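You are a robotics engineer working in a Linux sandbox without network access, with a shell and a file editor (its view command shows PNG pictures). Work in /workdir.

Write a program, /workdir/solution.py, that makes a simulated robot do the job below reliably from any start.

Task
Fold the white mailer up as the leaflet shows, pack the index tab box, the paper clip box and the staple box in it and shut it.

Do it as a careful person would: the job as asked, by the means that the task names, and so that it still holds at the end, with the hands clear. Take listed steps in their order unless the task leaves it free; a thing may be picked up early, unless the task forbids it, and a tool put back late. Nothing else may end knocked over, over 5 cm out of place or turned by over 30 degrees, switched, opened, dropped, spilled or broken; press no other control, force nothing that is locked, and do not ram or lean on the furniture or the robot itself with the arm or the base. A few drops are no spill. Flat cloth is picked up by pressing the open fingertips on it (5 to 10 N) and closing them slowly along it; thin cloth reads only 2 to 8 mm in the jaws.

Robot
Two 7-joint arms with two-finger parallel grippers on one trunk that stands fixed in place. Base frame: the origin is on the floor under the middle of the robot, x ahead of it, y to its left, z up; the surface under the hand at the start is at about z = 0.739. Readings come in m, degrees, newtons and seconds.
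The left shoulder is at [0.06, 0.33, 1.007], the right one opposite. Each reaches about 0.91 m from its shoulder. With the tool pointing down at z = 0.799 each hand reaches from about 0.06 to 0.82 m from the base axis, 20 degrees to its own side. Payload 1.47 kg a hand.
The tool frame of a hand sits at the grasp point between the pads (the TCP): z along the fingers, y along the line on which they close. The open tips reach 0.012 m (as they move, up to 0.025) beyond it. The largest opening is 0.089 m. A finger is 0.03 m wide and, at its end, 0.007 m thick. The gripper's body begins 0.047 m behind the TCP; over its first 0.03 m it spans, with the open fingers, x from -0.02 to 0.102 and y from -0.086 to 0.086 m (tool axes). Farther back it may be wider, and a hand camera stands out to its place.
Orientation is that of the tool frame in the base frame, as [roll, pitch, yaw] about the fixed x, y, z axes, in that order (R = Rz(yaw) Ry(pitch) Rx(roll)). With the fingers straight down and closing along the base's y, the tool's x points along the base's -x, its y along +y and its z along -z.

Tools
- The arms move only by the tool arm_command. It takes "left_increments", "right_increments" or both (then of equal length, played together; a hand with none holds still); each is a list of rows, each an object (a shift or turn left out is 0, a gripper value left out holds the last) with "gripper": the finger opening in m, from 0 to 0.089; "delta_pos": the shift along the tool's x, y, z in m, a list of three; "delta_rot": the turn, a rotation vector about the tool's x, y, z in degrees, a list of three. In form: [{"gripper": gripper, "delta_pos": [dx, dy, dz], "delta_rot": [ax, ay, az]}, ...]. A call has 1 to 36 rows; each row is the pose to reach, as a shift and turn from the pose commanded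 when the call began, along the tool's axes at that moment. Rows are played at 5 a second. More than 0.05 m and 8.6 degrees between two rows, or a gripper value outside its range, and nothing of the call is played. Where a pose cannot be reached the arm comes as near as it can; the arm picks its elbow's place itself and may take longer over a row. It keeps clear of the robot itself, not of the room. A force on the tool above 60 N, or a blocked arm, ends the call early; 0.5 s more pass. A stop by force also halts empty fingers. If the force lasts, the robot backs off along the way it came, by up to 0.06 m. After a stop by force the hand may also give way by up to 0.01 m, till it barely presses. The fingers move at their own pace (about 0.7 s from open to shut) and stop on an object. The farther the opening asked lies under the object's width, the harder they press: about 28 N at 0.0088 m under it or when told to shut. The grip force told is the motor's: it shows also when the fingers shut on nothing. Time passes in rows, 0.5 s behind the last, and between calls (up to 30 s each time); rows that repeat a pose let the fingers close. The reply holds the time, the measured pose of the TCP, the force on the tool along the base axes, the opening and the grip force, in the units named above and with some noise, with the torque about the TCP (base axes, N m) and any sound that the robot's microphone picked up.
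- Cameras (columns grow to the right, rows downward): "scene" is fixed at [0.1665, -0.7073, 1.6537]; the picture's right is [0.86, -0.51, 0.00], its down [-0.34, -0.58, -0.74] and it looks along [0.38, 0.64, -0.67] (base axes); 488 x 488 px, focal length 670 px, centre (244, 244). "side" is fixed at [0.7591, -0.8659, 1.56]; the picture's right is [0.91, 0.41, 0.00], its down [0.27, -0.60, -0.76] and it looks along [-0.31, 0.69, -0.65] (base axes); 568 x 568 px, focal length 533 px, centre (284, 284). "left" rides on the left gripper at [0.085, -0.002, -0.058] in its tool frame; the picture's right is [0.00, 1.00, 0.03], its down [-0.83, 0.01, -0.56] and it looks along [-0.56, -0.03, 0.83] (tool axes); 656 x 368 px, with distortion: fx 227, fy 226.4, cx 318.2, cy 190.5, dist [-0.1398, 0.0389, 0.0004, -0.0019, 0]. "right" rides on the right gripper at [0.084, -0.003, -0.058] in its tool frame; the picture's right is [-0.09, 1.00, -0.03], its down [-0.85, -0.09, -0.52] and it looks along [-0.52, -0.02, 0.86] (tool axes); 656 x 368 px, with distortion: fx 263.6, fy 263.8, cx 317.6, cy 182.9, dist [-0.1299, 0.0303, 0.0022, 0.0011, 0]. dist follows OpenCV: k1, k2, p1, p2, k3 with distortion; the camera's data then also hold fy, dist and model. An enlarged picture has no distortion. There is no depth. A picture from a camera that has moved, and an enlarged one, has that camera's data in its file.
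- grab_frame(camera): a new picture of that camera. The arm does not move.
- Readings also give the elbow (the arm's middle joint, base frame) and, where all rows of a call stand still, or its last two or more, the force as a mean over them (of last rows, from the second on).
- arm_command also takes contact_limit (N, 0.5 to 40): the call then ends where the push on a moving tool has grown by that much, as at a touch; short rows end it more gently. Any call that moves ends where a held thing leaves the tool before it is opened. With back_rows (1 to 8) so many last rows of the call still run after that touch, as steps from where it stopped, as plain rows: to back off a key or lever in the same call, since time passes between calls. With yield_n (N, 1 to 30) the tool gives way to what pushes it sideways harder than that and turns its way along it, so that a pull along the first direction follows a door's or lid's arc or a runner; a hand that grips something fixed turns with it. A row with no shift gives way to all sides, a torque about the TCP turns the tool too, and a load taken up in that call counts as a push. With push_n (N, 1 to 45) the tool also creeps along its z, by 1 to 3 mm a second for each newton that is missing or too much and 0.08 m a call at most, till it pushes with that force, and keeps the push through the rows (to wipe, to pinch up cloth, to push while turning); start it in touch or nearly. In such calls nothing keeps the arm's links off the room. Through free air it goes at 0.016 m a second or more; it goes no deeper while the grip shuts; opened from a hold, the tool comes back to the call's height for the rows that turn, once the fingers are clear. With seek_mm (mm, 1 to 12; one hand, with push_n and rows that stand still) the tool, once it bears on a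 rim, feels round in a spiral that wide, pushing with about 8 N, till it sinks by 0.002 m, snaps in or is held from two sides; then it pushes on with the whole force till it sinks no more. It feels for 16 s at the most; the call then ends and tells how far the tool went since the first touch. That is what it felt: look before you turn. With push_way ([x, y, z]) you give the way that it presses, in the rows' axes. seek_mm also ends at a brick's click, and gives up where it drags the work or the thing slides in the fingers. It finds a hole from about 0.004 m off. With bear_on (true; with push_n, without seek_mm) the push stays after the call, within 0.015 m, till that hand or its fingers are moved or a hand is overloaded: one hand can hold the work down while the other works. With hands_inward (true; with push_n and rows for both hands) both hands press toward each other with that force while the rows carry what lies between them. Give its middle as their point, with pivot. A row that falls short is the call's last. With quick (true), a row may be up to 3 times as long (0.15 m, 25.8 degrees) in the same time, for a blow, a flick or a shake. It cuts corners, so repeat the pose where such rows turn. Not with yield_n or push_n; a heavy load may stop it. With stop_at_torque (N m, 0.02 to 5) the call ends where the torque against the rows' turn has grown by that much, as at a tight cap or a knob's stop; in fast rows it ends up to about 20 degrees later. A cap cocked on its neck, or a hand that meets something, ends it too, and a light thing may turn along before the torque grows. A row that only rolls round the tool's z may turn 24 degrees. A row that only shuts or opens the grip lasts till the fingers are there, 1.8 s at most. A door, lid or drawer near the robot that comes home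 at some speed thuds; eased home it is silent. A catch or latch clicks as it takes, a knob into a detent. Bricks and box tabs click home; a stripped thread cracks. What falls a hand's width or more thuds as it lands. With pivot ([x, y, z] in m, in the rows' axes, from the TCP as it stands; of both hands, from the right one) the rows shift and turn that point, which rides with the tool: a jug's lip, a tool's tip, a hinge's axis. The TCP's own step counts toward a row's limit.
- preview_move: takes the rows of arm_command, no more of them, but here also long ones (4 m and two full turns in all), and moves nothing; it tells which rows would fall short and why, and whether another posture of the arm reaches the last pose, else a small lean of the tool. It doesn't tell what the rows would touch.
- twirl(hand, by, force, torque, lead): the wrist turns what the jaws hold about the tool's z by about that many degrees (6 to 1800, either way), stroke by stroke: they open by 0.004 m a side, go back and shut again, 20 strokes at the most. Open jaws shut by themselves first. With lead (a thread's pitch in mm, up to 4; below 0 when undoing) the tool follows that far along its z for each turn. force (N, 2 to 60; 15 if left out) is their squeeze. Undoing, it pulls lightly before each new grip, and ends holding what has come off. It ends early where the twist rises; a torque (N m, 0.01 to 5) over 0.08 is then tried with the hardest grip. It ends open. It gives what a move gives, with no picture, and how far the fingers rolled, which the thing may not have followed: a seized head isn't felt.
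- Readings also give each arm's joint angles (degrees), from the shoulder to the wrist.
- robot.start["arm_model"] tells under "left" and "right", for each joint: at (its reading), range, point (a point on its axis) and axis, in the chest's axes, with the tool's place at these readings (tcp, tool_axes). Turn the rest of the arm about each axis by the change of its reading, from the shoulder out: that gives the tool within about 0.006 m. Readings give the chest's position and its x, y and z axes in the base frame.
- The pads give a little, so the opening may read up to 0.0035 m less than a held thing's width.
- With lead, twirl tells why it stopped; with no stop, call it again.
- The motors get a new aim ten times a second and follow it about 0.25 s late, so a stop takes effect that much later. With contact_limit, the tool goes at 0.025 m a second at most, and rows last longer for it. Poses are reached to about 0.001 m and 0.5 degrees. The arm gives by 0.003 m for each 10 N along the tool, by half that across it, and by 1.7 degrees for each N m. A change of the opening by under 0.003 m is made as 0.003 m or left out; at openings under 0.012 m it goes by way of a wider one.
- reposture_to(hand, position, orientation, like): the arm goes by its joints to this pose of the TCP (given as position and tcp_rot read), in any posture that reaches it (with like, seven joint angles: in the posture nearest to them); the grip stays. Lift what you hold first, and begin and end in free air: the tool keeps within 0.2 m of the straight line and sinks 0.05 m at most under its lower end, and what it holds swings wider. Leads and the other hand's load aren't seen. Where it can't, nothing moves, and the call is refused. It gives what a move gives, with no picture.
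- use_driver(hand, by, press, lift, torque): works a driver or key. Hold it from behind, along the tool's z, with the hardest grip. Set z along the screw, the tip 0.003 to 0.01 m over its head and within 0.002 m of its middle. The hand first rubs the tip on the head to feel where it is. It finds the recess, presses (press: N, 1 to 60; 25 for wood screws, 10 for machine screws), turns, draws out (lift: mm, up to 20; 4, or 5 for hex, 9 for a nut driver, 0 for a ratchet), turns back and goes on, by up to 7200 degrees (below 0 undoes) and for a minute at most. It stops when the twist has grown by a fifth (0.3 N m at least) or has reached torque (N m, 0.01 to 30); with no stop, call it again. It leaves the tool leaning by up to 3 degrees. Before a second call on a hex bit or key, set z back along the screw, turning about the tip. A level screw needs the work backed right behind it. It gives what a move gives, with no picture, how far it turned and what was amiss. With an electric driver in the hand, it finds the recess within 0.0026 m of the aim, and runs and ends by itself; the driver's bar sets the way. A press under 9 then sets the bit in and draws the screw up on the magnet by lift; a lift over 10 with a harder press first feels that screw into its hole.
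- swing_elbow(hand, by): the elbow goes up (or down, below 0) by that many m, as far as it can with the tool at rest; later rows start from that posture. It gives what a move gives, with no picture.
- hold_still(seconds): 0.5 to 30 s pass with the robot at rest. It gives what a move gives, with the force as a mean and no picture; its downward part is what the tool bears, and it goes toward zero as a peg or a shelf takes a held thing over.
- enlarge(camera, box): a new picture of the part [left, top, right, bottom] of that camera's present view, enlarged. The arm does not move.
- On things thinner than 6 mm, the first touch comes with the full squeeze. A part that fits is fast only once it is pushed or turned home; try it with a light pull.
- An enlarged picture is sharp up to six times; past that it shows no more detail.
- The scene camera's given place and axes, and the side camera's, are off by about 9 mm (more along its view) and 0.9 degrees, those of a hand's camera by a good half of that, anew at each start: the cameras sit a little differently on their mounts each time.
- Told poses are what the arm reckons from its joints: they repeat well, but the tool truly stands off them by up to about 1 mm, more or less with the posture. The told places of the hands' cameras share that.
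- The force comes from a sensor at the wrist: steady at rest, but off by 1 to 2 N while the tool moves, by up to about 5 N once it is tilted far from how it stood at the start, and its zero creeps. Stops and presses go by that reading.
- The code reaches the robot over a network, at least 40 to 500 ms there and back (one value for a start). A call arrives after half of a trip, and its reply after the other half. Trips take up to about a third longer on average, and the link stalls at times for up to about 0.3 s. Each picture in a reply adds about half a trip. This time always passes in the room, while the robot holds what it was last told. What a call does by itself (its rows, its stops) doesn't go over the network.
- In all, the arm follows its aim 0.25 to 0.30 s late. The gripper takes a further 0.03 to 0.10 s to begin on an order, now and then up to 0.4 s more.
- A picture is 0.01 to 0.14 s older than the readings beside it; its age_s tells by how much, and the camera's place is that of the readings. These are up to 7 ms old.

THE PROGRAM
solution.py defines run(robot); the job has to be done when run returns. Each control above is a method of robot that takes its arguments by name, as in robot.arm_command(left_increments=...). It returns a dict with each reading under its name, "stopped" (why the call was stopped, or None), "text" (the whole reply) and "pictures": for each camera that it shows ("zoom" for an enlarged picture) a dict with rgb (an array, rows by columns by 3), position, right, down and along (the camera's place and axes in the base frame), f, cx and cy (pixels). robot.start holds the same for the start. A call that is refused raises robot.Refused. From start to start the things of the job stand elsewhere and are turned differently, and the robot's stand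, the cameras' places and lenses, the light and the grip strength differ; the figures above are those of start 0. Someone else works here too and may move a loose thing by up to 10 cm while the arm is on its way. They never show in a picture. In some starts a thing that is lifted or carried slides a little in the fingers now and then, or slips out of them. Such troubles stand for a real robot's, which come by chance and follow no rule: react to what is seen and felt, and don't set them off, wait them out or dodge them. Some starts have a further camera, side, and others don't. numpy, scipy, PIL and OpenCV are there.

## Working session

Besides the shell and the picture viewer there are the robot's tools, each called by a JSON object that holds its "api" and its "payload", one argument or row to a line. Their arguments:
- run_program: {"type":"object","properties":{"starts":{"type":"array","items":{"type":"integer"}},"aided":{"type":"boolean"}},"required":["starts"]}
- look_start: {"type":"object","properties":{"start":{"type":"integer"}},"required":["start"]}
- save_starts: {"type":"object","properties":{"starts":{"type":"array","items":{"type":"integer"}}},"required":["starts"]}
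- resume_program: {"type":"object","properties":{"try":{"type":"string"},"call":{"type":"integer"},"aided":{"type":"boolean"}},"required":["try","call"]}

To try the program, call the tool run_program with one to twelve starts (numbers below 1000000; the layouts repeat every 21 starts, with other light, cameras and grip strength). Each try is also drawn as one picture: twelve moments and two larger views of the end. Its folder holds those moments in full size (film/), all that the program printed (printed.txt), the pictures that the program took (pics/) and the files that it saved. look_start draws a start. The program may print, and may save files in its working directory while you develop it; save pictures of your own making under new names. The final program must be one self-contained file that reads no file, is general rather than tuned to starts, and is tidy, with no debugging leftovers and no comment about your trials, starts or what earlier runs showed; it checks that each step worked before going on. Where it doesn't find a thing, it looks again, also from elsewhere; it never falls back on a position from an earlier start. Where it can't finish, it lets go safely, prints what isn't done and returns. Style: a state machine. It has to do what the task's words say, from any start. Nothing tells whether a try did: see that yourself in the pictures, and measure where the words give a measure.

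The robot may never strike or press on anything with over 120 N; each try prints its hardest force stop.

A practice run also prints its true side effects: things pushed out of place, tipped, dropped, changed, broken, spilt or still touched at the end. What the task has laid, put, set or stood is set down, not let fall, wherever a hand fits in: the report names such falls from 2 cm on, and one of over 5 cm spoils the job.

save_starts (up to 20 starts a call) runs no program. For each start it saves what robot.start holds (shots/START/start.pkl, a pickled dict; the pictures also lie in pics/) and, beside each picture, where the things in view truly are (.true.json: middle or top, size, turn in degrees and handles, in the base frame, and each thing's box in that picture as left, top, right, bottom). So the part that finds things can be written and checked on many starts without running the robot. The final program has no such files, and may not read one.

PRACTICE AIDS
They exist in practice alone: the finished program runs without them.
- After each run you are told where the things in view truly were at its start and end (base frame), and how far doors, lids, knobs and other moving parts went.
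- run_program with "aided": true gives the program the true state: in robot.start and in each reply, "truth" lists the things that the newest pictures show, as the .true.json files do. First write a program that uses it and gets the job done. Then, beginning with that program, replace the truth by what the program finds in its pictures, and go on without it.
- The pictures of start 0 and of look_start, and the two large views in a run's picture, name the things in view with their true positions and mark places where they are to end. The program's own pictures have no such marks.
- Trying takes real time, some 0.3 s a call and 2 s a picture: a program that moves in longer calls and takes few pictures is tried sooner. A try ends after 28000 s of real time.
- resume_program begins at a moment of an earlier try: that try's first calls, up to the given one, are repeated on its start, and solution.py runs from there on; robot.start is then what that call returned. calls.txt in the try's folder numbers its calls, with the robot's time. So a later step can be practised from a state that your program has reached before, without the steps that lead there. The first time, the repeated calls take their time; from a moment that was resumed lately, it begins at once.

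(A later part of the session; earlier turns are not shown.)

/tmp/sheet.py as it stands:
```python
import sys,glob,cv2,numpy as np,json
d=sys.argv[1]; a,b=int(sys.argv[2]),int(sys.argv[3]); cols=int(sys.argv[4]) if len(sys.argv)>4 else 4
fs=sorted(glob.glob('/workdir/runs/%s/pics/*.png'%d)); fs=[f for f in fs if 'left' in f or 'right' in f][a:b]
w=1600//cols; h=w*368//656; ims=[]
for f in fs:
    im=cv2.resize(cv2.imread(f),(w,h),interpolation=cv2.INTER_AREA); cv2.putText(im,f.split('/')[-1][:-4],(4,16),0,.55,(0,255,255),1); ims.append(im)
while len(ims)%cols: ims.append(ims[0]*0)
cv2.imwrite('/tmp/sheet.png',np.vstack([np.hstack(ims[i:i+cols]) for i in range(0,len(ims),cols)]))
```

View /tmp/sheet.png

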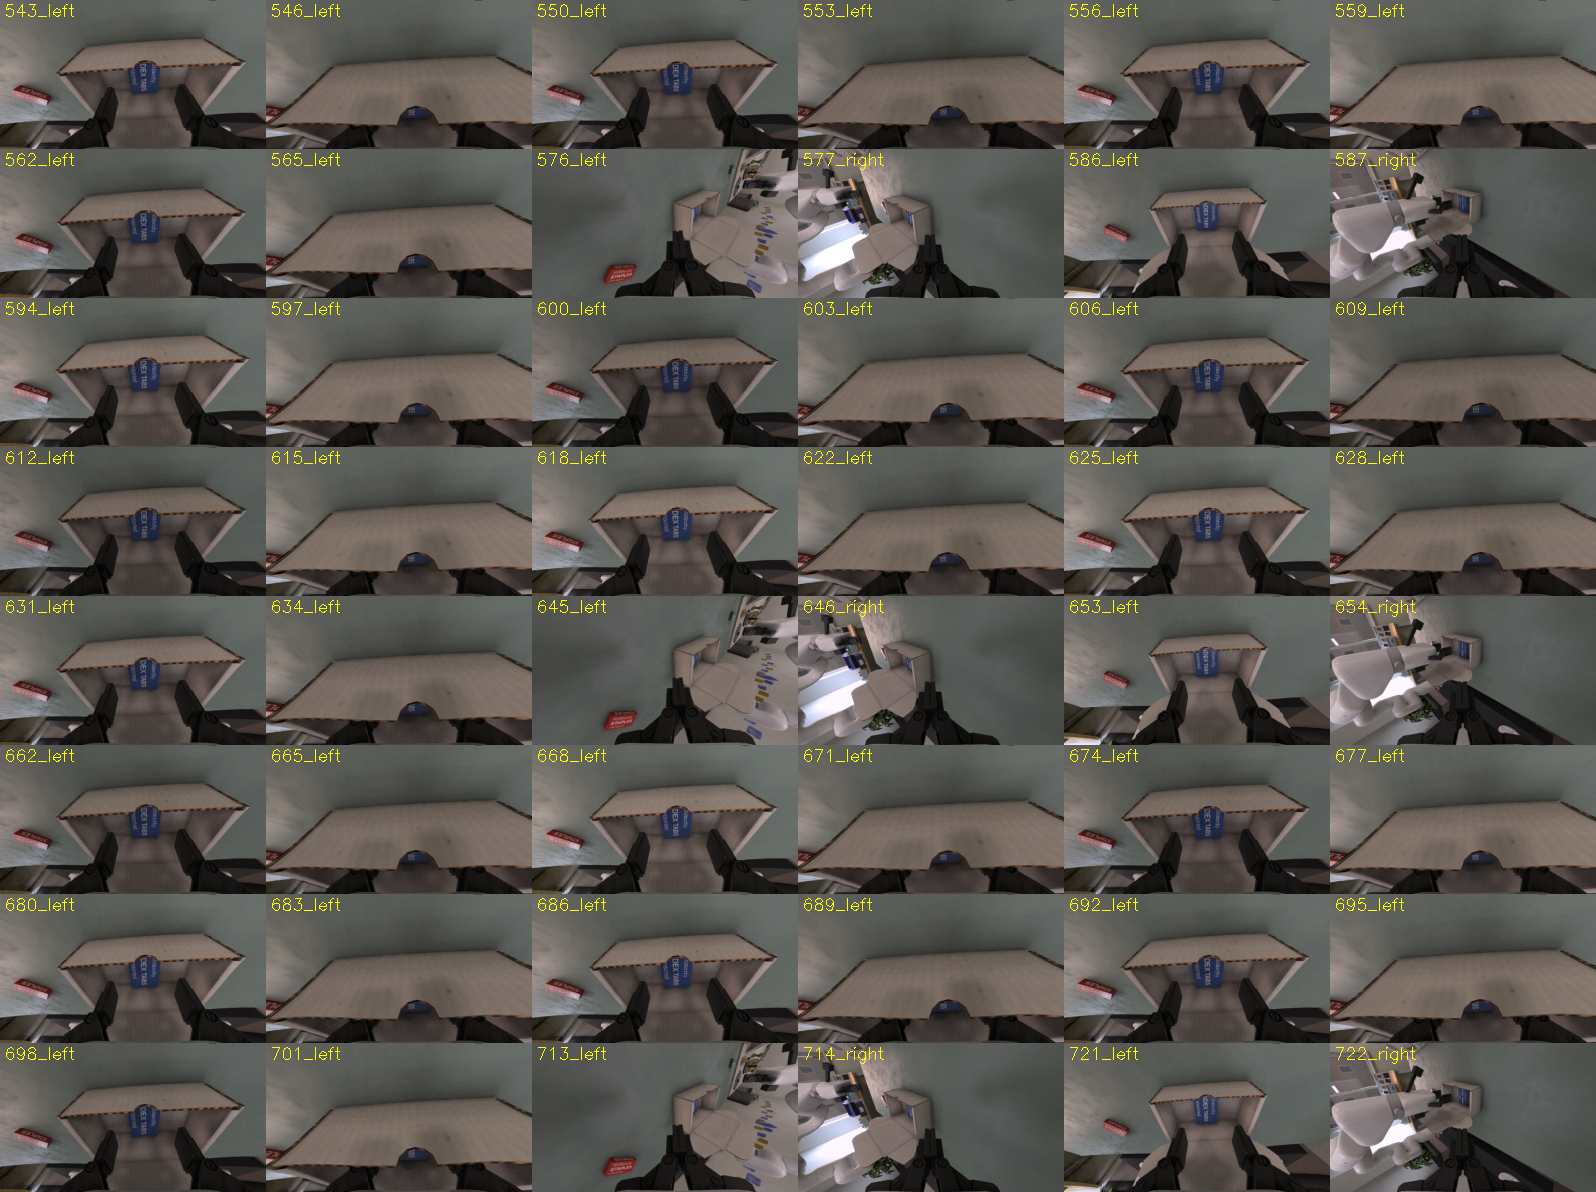

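```bash
cd /workdir && cat src/d_vision.py
```

```text
# ---------------------------------------------------------------- seeing

class View:
    """A picture from a hand's camera, with the poses of both hands at that moment."""

    def __init__(self, picture, errors, hands):
        self.picture, self.errors, self.hands = picture, errors, hands
        rgb = picture['rgb'].astype(np.float32) + 6
        red, green, blue = cv2.split(np.log(cv2.GaussianBlur(rgb, (0, 0), 1.2)))
        self.colour = np.dstack([red - green, blue - green, green])
        self.desk, self.tints = None, {}
        level = cv2.GaussianBlur(rgb.mean(axis=2), (0, 0), 12) + 15
        self.tone = np.dstack([cv2.GaussianBlur(rgb[..., ::2], (0, 0), 0.6) / level[..., None],
                               1.5 * (red - green)])

    def camera(self):
        R = np.column_stack([self.picture[axis] for axis in ('right', 'down', 'along')])
        return self.picture['position'] + R @ self.errors[:3] + self.errors[6:], R @ from_rotvec(self.errors[3:6])

    def project(self, points):
        eye, R = self.camera()
        local = (points - eye) @ R
        x, y = np.moveaxis(local[..., :2] / np.maximum(local[..., 2:], 1e-3), -1, 0)
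        k1, k2, p1, p2, k3 = self.picture.get('dist', np.zeros(5))
        r2 = np.minimum(x * x + y * y, 6)
        k = 1 + r2 * (k1 + r2 * (k2 + r2 * k3))
        x, y = x * k + 2 * p1 * x * y + p2 * (r2 + 2 * x * x), y * k + 2 * p2 * x * y + p1 * (r2 + 2 * y * y)
        return np.stack([self.picture['cx'] + self.picture['f'] * x,
                         self.picture['cy'] + self.picture.get('fy', self.picture['f']) * y], axis=-1) - 0.5

    def shows(self, points):
        """Which points lie in the picture and behind no hand."""
        pixels, eye = self.project(points), self.camera()[0]
        shown = ((pixels > 3) & (pixels < np.array(self.tone.shape[1::-1]) - 4)).all(axis=-1)
        for p, R, g in self.hands:
            start, ray = (eye - p) @ R, (points[shown] - eye) @ R + 1e-12
            clear = np.ones(len(ray), bool)
            for low, high in hand_blocks(g):
                a, b = (low - start) / ray, (high - start) / ray
                clear &= np.maximum(np.minimum(a, b).max(axis=1), 0) > np.minimum(np.maximum(a, b).min(axis=1), 1)
            shown[shown] = clear
        return shown

    @staticmethod
    def sample(image, pixels):
        return cv2.remap(image, pixels.astype(np.float32), None, cv2.INTER_LINEAR, borderMode=cv2.BORDER_REPLICATE)

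    def slope(self, pixels, across):
        return self.sample(self.tone, pixels + 0.9 * across) - self.sample(self.tone, pixels - 0.9 * across)

    def against_desk(self, mailer):
        """The picture's colour less that of the desk round the mailer."""
        if self.desk is None:
            x, y = np.mgrid[0.3:0.85:0.015, -0.36:0.45:0.015].reshape(2, -1)
            points = np.c_[x, y, np.full_like(x, mailer['z'])]
            points = points[self.shows(points) & ~mailer.hides(points, self.camera()[0])]
            colours = self.sample(self.colour, self.project(points)[None]) if len(points) > 30 else self.colour
            self.desk = np.median(colours, axis=(0, 1))
        return self.colour - self.desk

    def tint(self, name, mailer):
        """How much each pixel has of a small box's colour."""
        if name not in self.tints:
            self.tints[name] = self.against_desk(mailer)[..., :2] @ np.float32(BOX_HUES[name])
        return self.tints[name]


class Tracing:
    """A thing's visible edges, laid over a view."""

    def __init__(self, thing, view, behind=None, **options):
        eye = view.camera()[0]
        seen, ways, near, far = thing.sight(eye, **options)
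        seen[seen] = view.shows(near[seen])
        if behind:
            seen[seen] = ~behind.hides(near[seen], eye)
        apart = norm(view.project(near[seen] + ways[seen] * SPACING) - view.project(near[seen]))
        seen[seen] = np.diff(np.cumsum(apart) // 4, prepend=0) > 0
        self.view, self.seen, self.count = view, seen, seen.sum()
        self.points = near[seen]
        self.pixels = view.project(self.points)
        self.across = unit((view.project(self.points + ways[seen] * 1e-4) - self.pixels)[:, ::-1] * (1, -1))
        width = np.sum((view.project(far[seen]) - self.pixels) * self.across, axis=1)
        self.across[width < 0] *= -1
        self.width = abs(width)[:, None]

    def strength(self, pixels):
        """How strongly each edge point shows at its row of pixels. A cut face is a dark band."""
        across = self.across[:, None]
        near = self.view.slope(pixels, across)
        far = self.view.slope(pixels + across * self.width[..., None], across)
        band = np.maximum(-near[..., 1], 0) + np.maximum(far[..., 1], 0)
        return np.where(self.width > 1, band, norm(near))

    def profile(self, reach):
        offsets = np.arange(-reach, reach + 0.01, 0.25)
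        return offsets, self.strength(self.pixels[:, None] + offsets[:, None] * self.across[:, None])


class Silhouette(Tracing):
    """A small box's outline: its colour has to end there."""

    def __init__(self, box, view, behind):
        super().__init__(box, view, behind)
        self.tint = view.tint(box.name, behind)

    def strength(self, pixels):
        across = self.across[:, None]
        inside, outside, *beyond = (self.view.sample(self.tint, pixels + by * across) for by in (-1.2, 1.2, 4, 7, 11))
        edge = 0.4 * norm(self.view.slope(pixels, across)) + np.maximum(inside - outside, 0)
        return edge * np.clip(1.5 - np.max(beyond, axis=0) / 0.14, 0, 1)


def trace(thing, views, **options):
    kind = Silhouette if isinstance(thing, SmallBox) else Tracing
    return [tracing for tracing in (kind(thing, view, **options) for view in views) if tracing.count]


def belief(strength):
    return strength ** 2 / (strength ** 2 + 0.09 ** 2)


def support(thing, views, reach=1, **options):
    """For each visible edge point, from 0 to 1, how clearly the pictures show it there."""
    return np.concatenate([[]] + [belief(tracing.profile(reach)[1].max(axis=1))
                                  for tracing in trace(thing, views, **options)])


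def agreement(thing, views, **options):
    """The share of the visible edges that the pictures confirm; low if few are visible."""
    beliefs = support(thing, views, **options)
    return beliefs.sum() / max(len(beliefs), 20)


def fit(thing, views, doubts, reaches=(6, 3, 1.5), errors=(), **options):
    """Draw a thing's edges onto those in the pictures. doubts: how far off each figure may be."""
    unknowns = [(thing.state, key, doubt) for key, doubt in doubts.items()]
    unknowns += [(each, i, doubt) for each in errors for i, doubt in enumerate([0.005] * 3 + [0.6] * 3 + [0.0012] * 2)]
    moved = np.zeros(len(unknowns))
    for reach in reaches:
        tracings = trace(thing, views, **options)
        if not tracings:
            return

        def positions():
            points = thing.edges()[0]
            return np.concatenate([np.sum(t.view.project(points[t.seen]) * t.across, axis=1) for t in tracings])

        misses, weights = [], []
        for tracing in tracings:
            offsets, strength = tracing.profile(reach)
            best = np.argmax(strength * (1 - 0.3 * (offsets / max(reach, 4)) ** 2), axis=1)
            misses += list(offsets[best])
            weights += list(belief(strength.max(axis=1)) * (abs(offsets[best]) < reach))
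        here, columns = positions(), []
        for holder, key, doubt in unknowns:
            holder[key] += doubt / 1000
            columns.append((positions() - here) * 1000)
            holder[key] -= doubt / 1000
        J, step = np.transpose(columns), np.zeros(len(unknowns))
        for scale in np.linspace(reach, max(reach / 4, 0.5), 8):
            weighted = J.T * (np.array(weights) / (1 + ((misses - J @ step) / scale) ** 2) / (4 * scale) ** 2)
            step = np.linalg.solve(weighted @ J + np.eye(len(step)), weighted @ misses - moved)
        moved += step
        for (holder, key, doubt), by in zip(unknowns, step):
            holder[key] += doubt * by


def search(thing, views, shift, turn, step, **options):
    """The thing, moved to the likeliest of the places on a grid about it."""
    shifts = np.array([(x, y, 0) for x, y in product(np.arange(-shift, shift + 1e-6, step), repeat=2)])
    radius = np.median(norm(thing.outline() - thing.origin[:2]))
    turns = np.linspace(-turn, turn, 2 * int(np.radians(turn) * radius / step) + 3)
    scores = np.zeros((len(turns), len(shifts)))
    for tracing in trace(thing, views, **options):
        for score, angle in zip(scores, turns):
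            points = thing.origin + (tracing.points - thing.origin) @ rot(UP, angle).T
            score += belief(tracing.strength(tracing.view.project(points[:, None] + shifts))).sum(axis=0)
    i, j = np.unravel_index(scores.argmax(), scores.shape)
    return thing.altered(dict(x=thing['x'] + shifts[j, 0], y=thing['y'] + shifts[j, 1], yaw=thing['yaw'] + turns[i]))


class Plan:
    """A level grid over the desk on which pictures are laid out."""

    def __init__(self, z, step):
        self.step = step
        x, y = np.meshgrid(np.arange(0.1, 1.1, step), np.arange(-0.8, 0.8, step))
        self.points = np.dstack([x, y, np.full_like(x, z)])

    def place(self, cell):
        return self.points[0, 0] + np.r_[cell, 0] * self.step

    def cells(self, points):
        return np.round((points[..., :2] - self.points[0, 0, :2]) / self.step).astype(int)

    def read(self, layer, points):
        column, row = np.clip(self.cells(points), 0, np.array(layer.shape[::-1]) - 1).T
        return layer[row, column]

    def distance_to(self, outlines):
        """For each cell, how far it is from the nearest hull of these sets of points."""
        free = np.ones(self.points.shape[:2], np.uint8)
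        for outline in outlines:
            cv2.fillConvexPoly(free, cv2.convexHull(self.cells(outline)), 0)
        return cv2.distanceTransform(free, cv2.DIST_L2, 5) * self.step

    def lay_out(self, view, image):
        return view.sample(image, view.project(self.points)), view.shows(self.points)


def find_blank(views, z):
    """The flat blank, at the place and turn where its outline best parts bright from dark."""
    plan, slopes = Plan(z, 0.006), 0
    for view in views:
        red, shown = plan.lay_out(view, np.log(cv2.blur(view.picture['rgb'][..., 0] + np.float32(20), (3, 3))))
        slope = np.gradient(cv2.GaussianBlur(red, (0, 0), 1.2))[::-1]
        slopes = slopes + shown * np.array(slope) / (np.hypot(*slope) + 0.04)
    points, ways = (np.concatenate([panel.cut[i] for panel in PANELS.values()]) for i in (0, 1))
    found = []
    for yaw in range(0, 360, 3):
        column, row = np.round(points @ rot(UP, yaw).T / plan.step).astype(int).T[:2] + 50
        score = 0
        for slope, inwards in zip(slopes, rot(UP, yaw + 90) @ ways.T):
            kernel = np.zeros((101, 101), np.float32)
            np.add.at(kernel, (row, column), inwards)
            score = score + cv2.filter2D(slope, -1, kernel, borderType=cv2.BORDER_CONSTANT)
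        _, best, _, cell = cv2.minMaxLoc(score)
        found.append((best, *plan.place(cell), yaw))
    return Mailer(*max(found)[1:])


def branch(name):
    """A panel and all that hang on it."""
    return [name] + [leaf for other, panel in PANELS.items() if panel.parent == name for leaf in branch(other)]


def scan_fold(mailer, views, name, span):
    """A panel's fold angle, from the edges of its branch."""
    def score(guess, reach):
        surprise = min(abs(guess[name] - mailer[name]), 70) / 10
        return np.sum(support(guess, views, reach, only=branch(name)) - 0.55) - surprise

    least = -60 if 'ear' in name[0] else -30
    guesses = [mailer.altered({name: angle}) for angle in mailer[name] + np.arange(-span, span + 1, 2)
               if least < angle < 130]
    scores = np.array([score(guess, 2) for guess in guesses])
    peaks = [guesses[i] for i in np.argsort(-scores) if scores[i] == scores[max(i - 4, 0):i + 5].max()][:3]
    for guess in peaks:
        fit(guess, views, {part: 4 for part in branch(name) if part not in mailer.locked}, (6, 2), only=branch(name))
    return max(peaks, key=lambda guess: score(guess, 1))[name]


def scan_lid(mailer, views, span):
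    """The mailer with its closing lid as it is seen: as expected, shut, or ajar with the flap tucked in or loose."""
    def above_tray(guess):
        return sum(np.sum(belief(t.profile(1.5)[1].max(axis=1))[t.points[:, 2] > mailer['z'] + 0.073] - 0.63)
                   for t in trace(guess, views, only=branch('lid')))

    tucked = [(lid, np.interp(lid, (64, 81, 91), (106, 97, 88))) for lid in range(90, 56, -2)]
    loose = product(range(10, 76, 2), (0, *range(34, 78, 6)))
    guesses = []
    for kind in [(mailer['lid'], mailer['tuck'])], [(91, 88)], tucked, loose:
        near = [mailer.altered(dict(lid=lid, tuck=tuck)) for lid, tuck in kind if abs(lid - mailer['lid']) < span]
        if near:
            guesses.append(max(near, key=above_tray))
            fit(guesses[-1], views, dict(x=0.002, y=0.002, yaw=1, lid=3, tuck=3))
    return max(guesses, key=lambda guess: np.sum(support(guess, views) - 0.6))


def find_mailer(known, views, unsure):
    """The mailer as these views show it, sought ever farther from its last place."""
    folded = [name for name, panel in PANELS.items() if name not in known.locked
              and (name in unsure or abs(known[name]) > 3 or known.state.get(panel.parent, 0) > 3)]
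    closing, guesses = branch('lid') if known['tuck'] > 30 else [], []
    steady = [name for name in PANELS if name not in closing]
    for grid in (0, 0, 1), (0.021, 8, 0.003), (0.11, 24, 0.005):
        found = search(known, views, *grid, only=steady) if folded or grid[0] < 0.1 else find_blank(views, known['z'])
        fit(found, views, dict(x=0.003, y=0.003, yaw=2), (6, 6, 3), only=steady)
        for name in folded:
            if name in unsure or agreement(found, views, only=branch(name)) < 0.7:
                if name in steady:
                    found.state[name] = scan_fold(found, views, name, 150 if name in unsure else 20)
                elif name == 'lid':
                    found = scan_lid(found, views, 100 if name in unsure else 9)
        fit(found, views, {'x': 0.003, 'y': 0.003, 'yaw': 2, **dict.fromkeys(folded, 3)})
        guesses.append((agreement(found, views), -grid[0], found))
        if guesses[-1][0] > 0.7:
            break
    return max(guesses)[2]


def sureness(box, views, mailer):
    """From 0 to 1: the pictures show the box's outline, and its colour within."""
    tracings = [tracing for tracing in trace(box, views, behind=mailer) if tracing.count > 15]
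    colours = [np.percentile(t.view.sample(t.tint, (t.pixels - 3 * t.across)[None]), 75) for t in tracings]
    right_size = abs(box['scale'] - 1) < 0.15
    return agreement(box, views, behind=mailer) * min(1, max(colours, default=0) / 0.15) * right_size


def find_box(known, views, mailer):
    """The likeliest place of a small box."""
    plan, spots = Plan(known['z'] + 0.012, 0.005), []
    for view in views:
        laid = np.multiply(*plan.lay_out(view, np.clip(view.tint(known.name, mailer), 0, 0.3)))
        blobs = cv2.GaussianBlur(laid, (0, 0), 2.5) - 1.3 * cv2.GaussianBlur(laid, (0, 0), 9)
        for _ in range(2):
            _, peak, _, cell = cv2.minMaxLoc(blobs)
            cv2.circle(blobs, cell, 12, 0, -1)
            spots.append((peak, plan.place(cell), view))
    guesses = [known.altered({})]
    for peak, (x, y, _), view in sorted(spots, key=lambda spot: -spot[0])[:4]:
        tried = [search(known.altered(dict(x=x, y=y, yaw=yaw, scale=scale)), [view], 0.021, 12, 0.003, behind=mailer)
                 for yaw, scale in product(range(0, 180, 30), (0.95, 1.04))]
        guesses += sorted(tried, key=lambda box: agreement(box, [view], behind=mailer))[-2:]
    for box in guesses:
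        fit(box, views, dict(x=0.005, y=0.005, yaw=6, scale=0.05), behind=mailer)
    return max(guesses, key=lambda box: sureness(box, views, mailer))


def desk_margin(plan, views, mailer, boxes):
    """For each cell, how far it is from the desk's rim and from all that is no part of the job."""
    votes = 0
    for view in views:
        colour, shown = plan.lay_out(view, view.against_desk(mailer))
        even = cv2.morphologyEx(colour[..., 2], cv2.MORPH_GRADIENT, np.ones((3, 3))) < 0.3
        bare = even & (norm(colour[..., :2] * (1.5, 1)) < 0.17) & (abs(colour[..., 2] - 0.15) < 0.8)
        votes = votes + shown * np.where(bare, 1, -1)
    desk = (votes > 0) | (plan.distance_to(thing.outline() for thing in [mailer, *boxes]) < 0.015)
    labels = cv2.connectedComponents(cv2.morphologyEx(desk.astype(np.uint8), cv2.MORPH_OPEN, np.ones((5, 5))))[1]
    desk = binary_fill_holes(labels == plan.read(labels, mailer.origin))
    return cv2.distanceTransform(desk.astype(np.uint8), cv2.DIST_L2, 5) * plan.step
```

```bash
cd /workdir && cat src/e_scene.py src/i_run.py
```

```text
class Scene:
    """What is known of the mailer, the boxes and the desk, kept up to date from pictures."""
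    VIEWPOINTS = [((0.48, 0.25, 1.08), (0, 25, 180)), ((0.56, 0.2, 1.03), (75, 15, 230)),
                  ((0.55, 0.3, 1.02), (-70, 45, 130)), ((0.55, 0.17, 1.0), (0, 0, 0)),
                  ((0.62, 0.2, 1.08), (0, 50, 180)), ((0.42, 0.45, 1.05), (30, 30, 200))]
    LIKELY, SURE = 0.54, 0.65           # shares of a thing's edges that the pictures confirm

    def __init__(self, hands):
        self.hands = hands
        self.mailer = self.work_place = self.plan = self.margin = None
        self.boxes, self.carried, self.packed, self.views = {}, set(), [], []

    def look_round(self):
        """Take the hands from one high viewpoint to the next; yields all views so far."""
        self.views = []
        for place, axes in self.VIEWPOINTS:
            poses = {side: Pose(np.multiply(place, (1, side, 1)), hand_axes(*np.multiply(axes, (side, 1, side))), 0)
                     for side in SIDES}
            if self.views:
                self.hands.fly({side: [pose] for side, pose in poses.items()})
            else:
                for side, pose in poses.items():
                    self.hands.unwind(side, pose)
            self.views = self.views + self.hands.look(*SIDES)
            yield self.views

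    def survey(self):
        """Find everything. The flat blank also shows how the cameras sit and how high the desk is."""
        for views in self.look_round():
            if len(views) < 8:
                continue
            mailer = self.mailer = find_blank(views[:2] + views[6:], ROUGH_DESK_HEIGHT)
            fit(mailer, views, dict(x=0.02, y=0.02, z=0.01, yaw=3), (12, 8, 5, 3, 1.5, 1.5),
                [self.hands[side].errors for side in SIDES])
            self.boxes = {name: find_box(SmallBox(name, 0, 0, mailer['z'], 0), views, mailer) for name in BOX_SIZES}
            worst_box = min(sureness(box, views, mailer) for box in self.boxes.values())
            if min(agreement(mailer, views), worst_box) > self.SURE:
                self.plan = Plan(mailer['z'], 0.005)
                self.margin = desk_margin(self.plan, views, mailer, self.boxes.values())
                return
        raise Failure('the flat mailer and the three boxes were not all found')

    def locate(self, unsure=()):
        """Look how the mailer lies and is folded. Returns how far it is from where it was thought to be."""
        self.views = self.hands.look(*SIDES)
        found = find_mailer(self.mailer, self.views, unsure)
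        if agreement(found, self.views) < self.LIKELY:
            raise Failure('the mailer is not seen as it should be')
        moved = norm(found.to_base(X / 10) - self.mailer.to_base(X / 10))
        self.mailer.state.update(found.state)
        return moved

    def find_again(self):
        """Study the mailer afresh from beside it. If it is not there, seek it from high up first."""
        def study():
            self.turn_hands({side: self.ready(side) for side in SIDES})
            self.hands.fly({side: [self.ready(side)] for side in SIDES})
            self.locate(PANELS)

        try:
            study()
        except Failure:
            self.rise()
            *_, views = self.look_round()
            self.mailer.state.update(find_mailer(self.mailer, views, ()).state)
            study()

    def check(self, folds):
        """Look whether panels stand as they should. folds: name -> (likely, least, greatest) angle."""
        self.mailer.state.update({name: angles[0] for name, angles in folds.items()})
        self.locate(folds)
        for name, (_, least, greatest) in folds.items():
            if not least <= self.mailer[name] <= greatest:
                raise Failure('the panel %s stands at %d degrees' % (name, self.mailer[name]))

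    def locate_box(self, name, views):
        """Whether these views show a box for sure; its place is then brought up to date."""
        box = find_box(self.boxes[name], views, self.mailer)
        if sureness(box, views, self.mailer) > self.SURE:
            self.boxes[name] = box
        return self.boxes[name] is box

    def approach(self, ways):
        """Fly along ways(), and follow the mailer if it has been moved in the meantime."""
        self.hands.fly(ways())
        for _ in range(3):
            if self.locate() < 0.005:
                return
            self.hands.fly({side: way[-1:] for side, way in ways().items()})
        raise Failure('the mailer does not keep still')

    def headroom(self):
        """The height at which a hand passes over everything."""
        return self.mailer['z'] + (0.28 if self.mailer['back'] > 20 else 0.18)

    def rise(self):
        top = self.headroom()
        ways = {side: [arm.drawn_in(arm.shifted(UP * (top - arm.aim.p[2])))]
                for side, arm in self.hands.arms.items() if arm.aim.p[2] < top - 0.01}
        if ways:
            self.hands.fly(ways)

    def turn_hands(self, poses):
        """Turn the hands as in these poses, high up and each out on its own side."""
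        def outside(side, pose):
            place = pose.p[0], side * max(side * pose.p[1], 0.26), self.headroom()
            return self.hands[side].drawn_in(pose._replace(p=np.array(place)))

        self.rise()
        self.hands.fly({side: [outside(side, arm.aim)] for side, arm in self.hands.arms.items()})
        for side, pose in poses.items():
            self.hands.unwind(side, outside(side, pose))

    def ready(self, side):
        """Where a hand waits beside the mailer, clear of all panels and with a good view of them."""
        return self.hands[side].drawn_in(self.mailer.pose([0.21, -0.07, 0.12], hand_axes(-90, 45, 0), side=side))


# ---------------------------------------------------------------- the state machine

ATTEMPTS = 6
State = namedtuple('State', 'action then after_failure', defaults=[None])
STATES = {
    'find the things': State(lambda scene, hands: scene.survey(), 'make room'),
    'make room': State(make_room, 'place the blank', 'find the things'),
    'place the blank': State(place_blank, 'calibrate', 'find the things'),
    'calibrate': State(calibrate, 'lift the front wall', 'find the things'),
    'lift the front wall': State(lift_front, 'lift the back wall', 'place the blank'),
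    'lift the back wall': State(lift_back, 'fold the back wall'),
    'fold the back wall': State(fold_back, 'fold the front wall', 'lift the back wall'),
    'fold the front wall': State(fold_front, 'fold the first ears'),
    'fold the first ears': State(partial(fold_ears, side=-1), 'fold the other ears'),
    'fold the other ears': State(partial(fold_ears, side=1), 'lock the first side'),
    'lock the first side': State(fold_first_side, 'lock the other side'),
    'lock the other side': State(fold_second_side, 'place the tray'),
    'place the tray': State(place_tray, 'pack the index tab box'),
    'pack the index tab box': State(partial(pack, name='index tab box'), 'pack the paper clip box'),
    'pack the paper clip box': State(partial(pack, name='paper clip box'), 'pack the staple box'),
    'pack the staple box': State(partial(pack, name='staple box'), 'fold the wings'),
    'fold the wings': State(fold_wings, 'fold the tuck flap'),
    'fold the tuck flap': State(fold_tuck, 'tuck the flap in', 'fold the wings'),
    'tuck the flap in': State(tuck_in, 'press the lid home', 'fold the wings'),
    'press the lid home': State(press_lid, None, 'fold the tuck flap'),
}
ORDER = list(STATES)
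WHILE_OPEN = ORDER[ORDER.index('lift the front wall'):ORDER.index('fold the wings')]


def run(robot):
    hands = Hands(robot)
    scene = Scene(hands)
    state, failures, upset = 'find the things', Counter(), False
    while state:
        try:
            if upset and state != 'find the things':
                scene.find_again()
            if state in WHILE_OPEN:
                keep_order(scene, hands)
            STATES[state].action(scene, hands)
            state, upset = STATES[state].then, False
        except (Failure, robot.Refused) as trouble:
            print('Could not %s: %s.' % (state, trouble))
            hands.let_go()
            failures[state] += 1
            if failures[state] == ATTEMPTS:
                print('Not done: %s.' % ', '.join(ORDER[ORDER.index(state):]))
                return
            state, upset = STATES[state].after_failure or state, True
    print('The mailer is folded, packed and shut%s.' % (', but something was heard to crack' if hands.cracked else ''))
```

```bash
cd /workdir && python3 /tmp/sheet.py 121_start327 106 126 4
```

```text
(no output)
```

View /tmp/sheet.png

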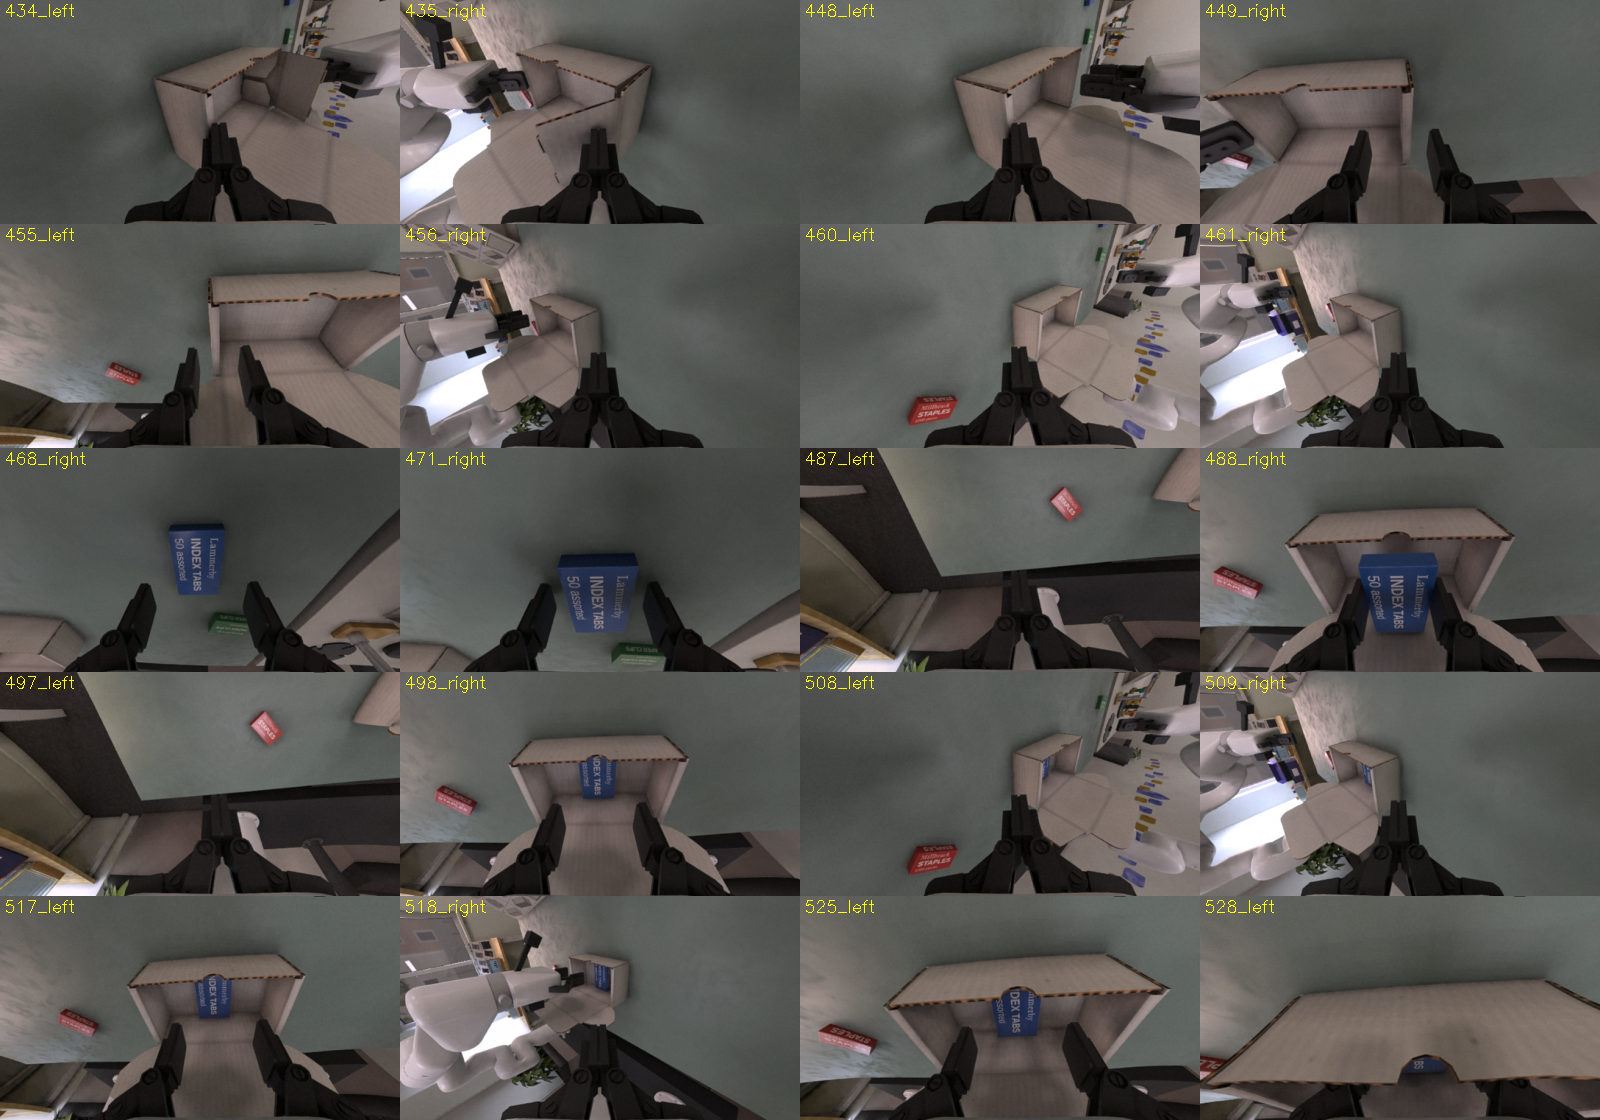

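```bash
cd /workdir && cat src/a_base.py
```

```text
"""Fold the white mailer up, pack the three small boxes in it and shut it.

Lengths are in metres, angles in degrees, forces in newtons. The mailer frame has its origin on
the desk under the middle of the base panel, y towards the lid and z up. The work is done with
the lid towards the robot, so that the left hand serves side +1 (+x) and the right hand side -1.
"""
import re
from collections import Counter, namedtuple
from contextlib import suppress
from copy import copy
from functools import partial
from itertools import product, takewhile

import cv2
import numpy as np
from scipy.ndimage import binary_fill_holes
from scipy.spatial import ConvexHull
from scipy.spatial.transform import Rotation

X, Y, UP = np.eye(3)
SIDES = (1, -1)
Pose = namedtuple('Pose', 'p R g')      # place and axes of the TCP, finger opening


class Failure(Exception):
    """A step did not work."""


# ---------------------------------------------------------------- geometry

def sin(a):
    return np.sin(np.radians(a))


def cos(a):
    return np.cos(np.radians(a))


def bearing(v):
    return np.degrees(np.arctan2(v[1], v[0]))


def wrap(a):
    return (a + 180) % 360 - 180


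def norm(v):
    return np.linalg.norm(v, axis=-1)


def unit(v):
    return np.asarray(v, float) / norm(v)[..., None]


def rot(axis, a):
    x, y, z = axis
    K = np.array([[0, -z, y], [z, 0, -x], [-y, x, 0]])
    return np.eye(3) + sin(a) * K + (1 - cos(a)) * K @ K


def from_rotvec(v):
    return Rotation.from_rotvec(v, degrees=True).as_matrix()


def to_rotvec(R):
    return Rotation.from_matrix(R).as_rotvec(degrees=True)


def hand_axes(camera, lean=0, towards=0):
    """Fingers down, camera at one bearing, the wrist leaning towards another."""
    return rot([-sin(towards), cos(towards), 0], lean) @ rot(UP, camera) @ np.diag([1., -1, -1])


def mirror(side, R):
    """Tool axes that are given for side +1, for either side."""
    return R if side > 0 else np.diag([-1., 1, 1]) @ R @ np.diag([1., -1, 1])


# ---------------------------------------------------------------- the robot

FINGER = np.array([0.0155, 0.0055])     # half width and thickness of a fingertip
WIDEST = 0.089


def tip_length(g):
    """How far the fingertips stand beyond the TCP at this opening."""
    return np.sqrt(0.055 ** 2 - (g / 2 - 0.009) ** 2) - 0.03


def hand_blocks(g):
    """Low and high corners of boxes, in the tool frame, that cover a hand."""
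    tip, half = tip_length(g), g / 2
    blocks = [((-0.024, -0.05, -0.08), (0.024, 0.05, -0.045)), ((-0.056, -0.052, -0.3), (0.042, 0.052, -0.077))]
    for side in SIDES:
        for x, y0, y1, z0, z1 in ((0.018, half - 0.002, half + 0.014, tip - 0.04, tip + 0.002),
                                  (0.018, half - 0.008, half + 0.026, tip - 0.062, tip - 0.036),
                                  (0.018, 0, 0.054 + 0.38 * g, -0.08, tip - 0.056)):
            y0, y1 = sorted((side * y0, side * y1))
            blocks.append(((-x, y0, z0), (x, y1, z1)))
    return np.array(blocks)


class Arm:
    """An arm's model, its latest readings and the pose that it was last told."""
    STIFFNESS = np.array([1800, 1500, 900, 900, 1000, 900, 800.])

    def __init__(self, name, start):
        self.name = name
        self.model = start['arm_model'][name]
        self.chest = np.array(start['chest position'])
        self.shoulder = self.chest + self.model['point'][0]
        self.errors = np.zeros(9)       # the camera's shift and turn on its mount, and the arm's shift
        self.bearing_on = self.laden = False
        self.read(start)
        self.aim = self.pose._replace(g=min(max(self.pose.g, 0), WIDEST))
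        self.trust = 1

    def read(self, reply):
        R = Rotation.from_euler('xyz', reply[self.name + '_tcp_rot'], degrees=True).as_matrix()
        self.pose = Pose(reply[self.name + '_position'] + self.errors[6:], R, reply[self.name + '_opening'])
        self.force = np.array(reply[self.name + '_ft_force'])
        self.squeeze = reply[self.name + '_grasp_force']
        self.joints = reply[self.name + '_joint angles']

    def forget_aim(self):
        self.aim = self.pose._replace(g=self.aim.g)
        self.trust = 0

    def settle(self):
        """In free air the measured pose scatters about the commanded one."""
        self.trust = 1 if norm(self.pose.p - self.aim.p) > 0.003 else min(self.trust + 1, 4)
        turn = from_rotvec(to_rotvec(self.pose.R @ self.aim.R.T) / self.trust)
        self.aim = Pose(self.aim.p + (self.pose.p - self.aim.p) / self.trust, turn @ self.aim.R, self.aim.g)

    def pinches(self):
        return self.aim.g == 0 and self.pose.g > 0.001

    def tip(self):
        return self.pose.p + self.pose.R[:, 2] * tip_length(self.pose.g)

    def shifted(self, by, g=None):
        return Pose(self.aim.p + by, self.aim.R, self.aim.g if g is None else g)

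    def forward(self, joints):
        """The tool's place, its axes and the Jacobian."""
        R, t, points, axes = np.eye(3), self.chest, [], []
        for point, axis, at, q in zip(self.model['point'], unit(self.model['axis']), self.model['at'], joints):
            points.append(R @ point + t)
            axes.append(R @ axis)
            turn = rot(axis, q - at)
            R, t = R @ turn, t + R @ (point - turn @ point)
        p = R @ self.model['tcp'] + t
        return p, R @ np.transpose(self.model['tool_axes']), np.c_[np.cross(axes, p - points), axes].T

    def posture(self, pose):
        """Joint angles for a pose, with the elbow straight up."""
        way = bearing(pose.p - 0.25 * pose.R[:, 2] - self.shoulder)
        q = np.array([way * self.model['axis'][0][2], 15, 0, 110, 0, 60, 0])
        for _ in range(80):
            p, R, J = self.forward(q)
            J[:, 2] = 0
            miss = np.r_[pose.p - p, np.radians(to_rotvec(pose.R @ R.T))]
            step = np.degrees(J.T @ np.linalg.solve(J @ J.T + 1e-4 * np.eye(6), miss))
            q += step / max(1, abs(step).max() / 17)
        return wrap(q)

    def strain(self, pose):
        """Distance from shoulder to wrist, and the wrist's roll, that a pose calls for."""
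        x, y, z = (pose.p - 0.247 * pose.R[:, 2] - self.shoulder) @ pose.R
        return np.hypot(np.hypot(x, y) - 0.076, z), abs(bearing((x, y)))

    def reaches(self, pose):
        stretch, roll = self.strain(pose)
        return 0.13 < stretch < 0.642 and roll < 150

    def drawn_in(self, pose):
        """The pose, moved towards the shoulder at its height till it is well within reach."""
        while self.strain(pose)[0] > 0.61:
            pose = pose._replace(p=pose.p + 0.01 * unit((self.shoulder - pose.p) * (1, 1, 0)))
        return pose

    def give(self, force):
        """The shift of the aim that makes the tool press with this force."""
        J = self.forward(self.joints)[2][:3]
        return (J / self.STIFFNESS) @ J.T @ force + 0.00026 * np.asarray(force)

    def lean_and_roll(self, pose):
        """Tool axes as a lean and a bearing that never winds the camera past the shoulder."""
        axis = np.cross(-UP, pose.R[:, 2])
        lean = axis / max(norm(axis), 1e-9) * bearing((-pose.R[2, 2], norm(axis)))
        outwards = bearing(pose.p - 0.2 * pose.R[:, 2] - self.shoulder)
        return np.r_[lean[:2], outwards + wrap(bearing(from_rotvec(-lean) @ pose.R[:, 0]) - outwards)]

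    def leg(self, a, b, count):
        """So many poses on the way from a to b."""
        u, v = self.lean_and_roll(a), self.lean_and_roll(b)
        poses = []
        for t in np.arange(1, count + 1) / count:
            w = u + (v - u) * t
            poses.append(Pose(a.p + (b.p - a.p) * t, from_rotvec([w[0], w[1], 0]) @ hand_axes(w[2]), b.g))
        return poses

    def rows_for(self, a, b, step):
        count = int(norm(b.p - a.p) / step) + 1
        while True:
            poses = [a] + self.leg(a, b, count)
            turn = max(norm(to_rotvec(p.R.T @ q.R)) for p, q in zip(poses, poses[1:]))
            if turn < 8.3:
                return count
            count = max(count + 1, int(count * turn / 8.3))


class Hands:
    """Moves both arms through poses in the base frame."""

    def __init__(self, robot):
        self.robot = robot
        self.arms = {1: Arm('left', robot.start), -1: Arm('right', robot.start)}
        self.heard, self.cracked = '', False

    def __getitem__(self, side):
        return self.arms[side]

    def take(self, reply):
        for arm in self.arms.values():
            arm.read(reply)
        self.heard += reply['text'].partition('heard')[2].partition('\n')[0]
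        self.cracked |= 'crack' in self.heard
        return reply

    def play(self, ways, step=0.03, carrying=False, **limits):
        """Go through the poses of each side's way, in time with each other. True after a touch."""
        length = max(len(way) for way in ways.values())
        ways = {self[side]: list(way) + [way[-1]] * (length - len(way)) for side, way in ways.items()}
        while any(ways.values()):
            rows = {arm: [arm.aim] for arm in ways}
            for goals in zip(*ways.values()):
                count = max(arm.rows_for(rows[arm][-1], goal, step) for arm, goal in zip(ways, goals))
                for arm, goal in zip(ways, goals):
                    rows[arm] += arm.leg(rows[arm][-1], goal, count)
            idle = {arm: arm.aim for arm in self.arms.values() if arm not in rows}
            reply = self.command({arm: way[1:37] for arm, way in rows.items()}, limits)
            for arm, way in rows.items():
                arm.laden = carrying and arm.squeeze >= 0.5
                if carrying and not arm.laden:
                    raise Failure('the box has slipped out of the fingers')
                if 'out of reach' in reply['text'] and norm(way[:37][-1].p - arm.pose.p) > 0.02:
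                    raise Failure('a hand did not get to its place')
            done = 37
            if reply['stopped']:
                if 'left the tool' in reply['text']:
                    done = int(reply['text'].split('stopped in row ')[1].split()[0].strip(':'))
                    for arm, aim in idle.items():       # a stop takes the load off the other hand, too
                        if norm(aim.p - arm.aim.p) > 0.004:
                            self.command({arm: arm.leg(arm.aim, aim, 4)[:3]}, {})
                elif 'contact_limit' in limits:
                    return True
                else:
                    raise Failure('an arm was stopped: %s' % reply['stopped'])
            ways = {arm: way[done:] for arm, way in rows.items()}
        return False

    def command(self, rows, limits):
        increments = {}
        for arm, poses in rows.items():
            p0, R0, _ = arm.aim
            increments[arm.name + '_increments'] = [
                dict(delta_pos=((p - p0) @ R0).tolist(), delta_rot=to_rotvec(R0.T @ R).tolist(),
                     gripper=float(np.clip(g, 0, WIDEST))) for p, R, g in poses]
        reply = self.take(self.robot.arm_command(**increments, **limits))
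        for arm, poses in rows.items():
            arm.aim, arm.bearing_on = poses[-1], 'bear_on' in limits
            if 'push_n' in limits or re.search('now the measured|out of reach', reply['text']):
                arm.forget_aim()
        for arm in self.arms.values():
            if reply['stopped'] and not arm.bearing_on:
                arm.forget_aim()
        return reply

    def go(self, side, *poses, **options):
        return self.play({side: poses}, **options)

    def fly(self, ways):
        """A quick move that ends in free air."""
        self.play(ways, step=0.045)
        if any(norm(self[side].pose.p - self[side].aim.p) > 0.0025 for side in ways):
            self.play({side: [self[side].aim] for side in ways})
        for side in ways:
            self[side].settle()

    def unwind(self, side, pose):
        """Go to a pose high above the desk and take the plain posture there."""
        arm = self[side]
        try:
            self.take(self.robot.reposture_to(
                hand=arm.name, position=(pose.p - arm.errors[6:]).tolist(), like=arm.posture(pose).tolist(),
                orientation=Rotation.from_matrix(pose.R).as_euler('xyz', degrees=True).tolist()))
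            arm.forget_aim()
        except self.robot.Refused:
            pass
        self.fly({side: [pose]})

    def wait(self, seconds):
        self.take(self.robot.hold_still(seconds=seconds))

    def bear_down(self, side, force):
        """Press down from where the hand is, and go on pressing."""
        arm = self[side]
        way = unit(arm.give(-UP)) @ arm.aim.R
        self.go(side, *[arm.aim] * 6, push_n=force, push_way=way.tolist(), bear_on=True)

    def lift_off(self, side, height=0.03):
        """Take the load off the hand without dragging, then raise it."""
        arm = self[side]
        unload = arm.give(arm.force)
        self.go(side, arm.shifted(unload), arm.shifted(unload + UP * height))
        arm.settle()

    def let_go(self):
        """Set down what is carried, free both hands and draw them back, last the one that pins the mailer down."""
        for side, arm in sorted(self.arms.items(), key=lambda item: item[1].force[2]):
            with suppress(Failure, self.robot.Refused):
                if arm.laden:
                    self.go(side, arm.shifted(-UP * 0.09), step=0.003, contact_limit=4)
                unload, g = arm.give(arm.force), min(arm.pose.g + 0.025, WIDEST) if arm.pose.g > 0.002 else 0
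                self.go(side, *[arm.shifted(unload)] * 3, *[arm.shifted(unload, g)] * 3,
                        arm.shifted(unload + 0.03 * UP - 0.07 * arm.aim.R[:, 2], g), step=0.012)
                arm.settle()

    def look(self, *sides):
        views = []
        for side in sides:
            name = self[side].name
            picture = self.robot.grab_frame(camera=name)['pictures'][name]
            views.append(View(picture, self[side].errors, [arm.pose for arm in self.arms.values()]))
        return views
```

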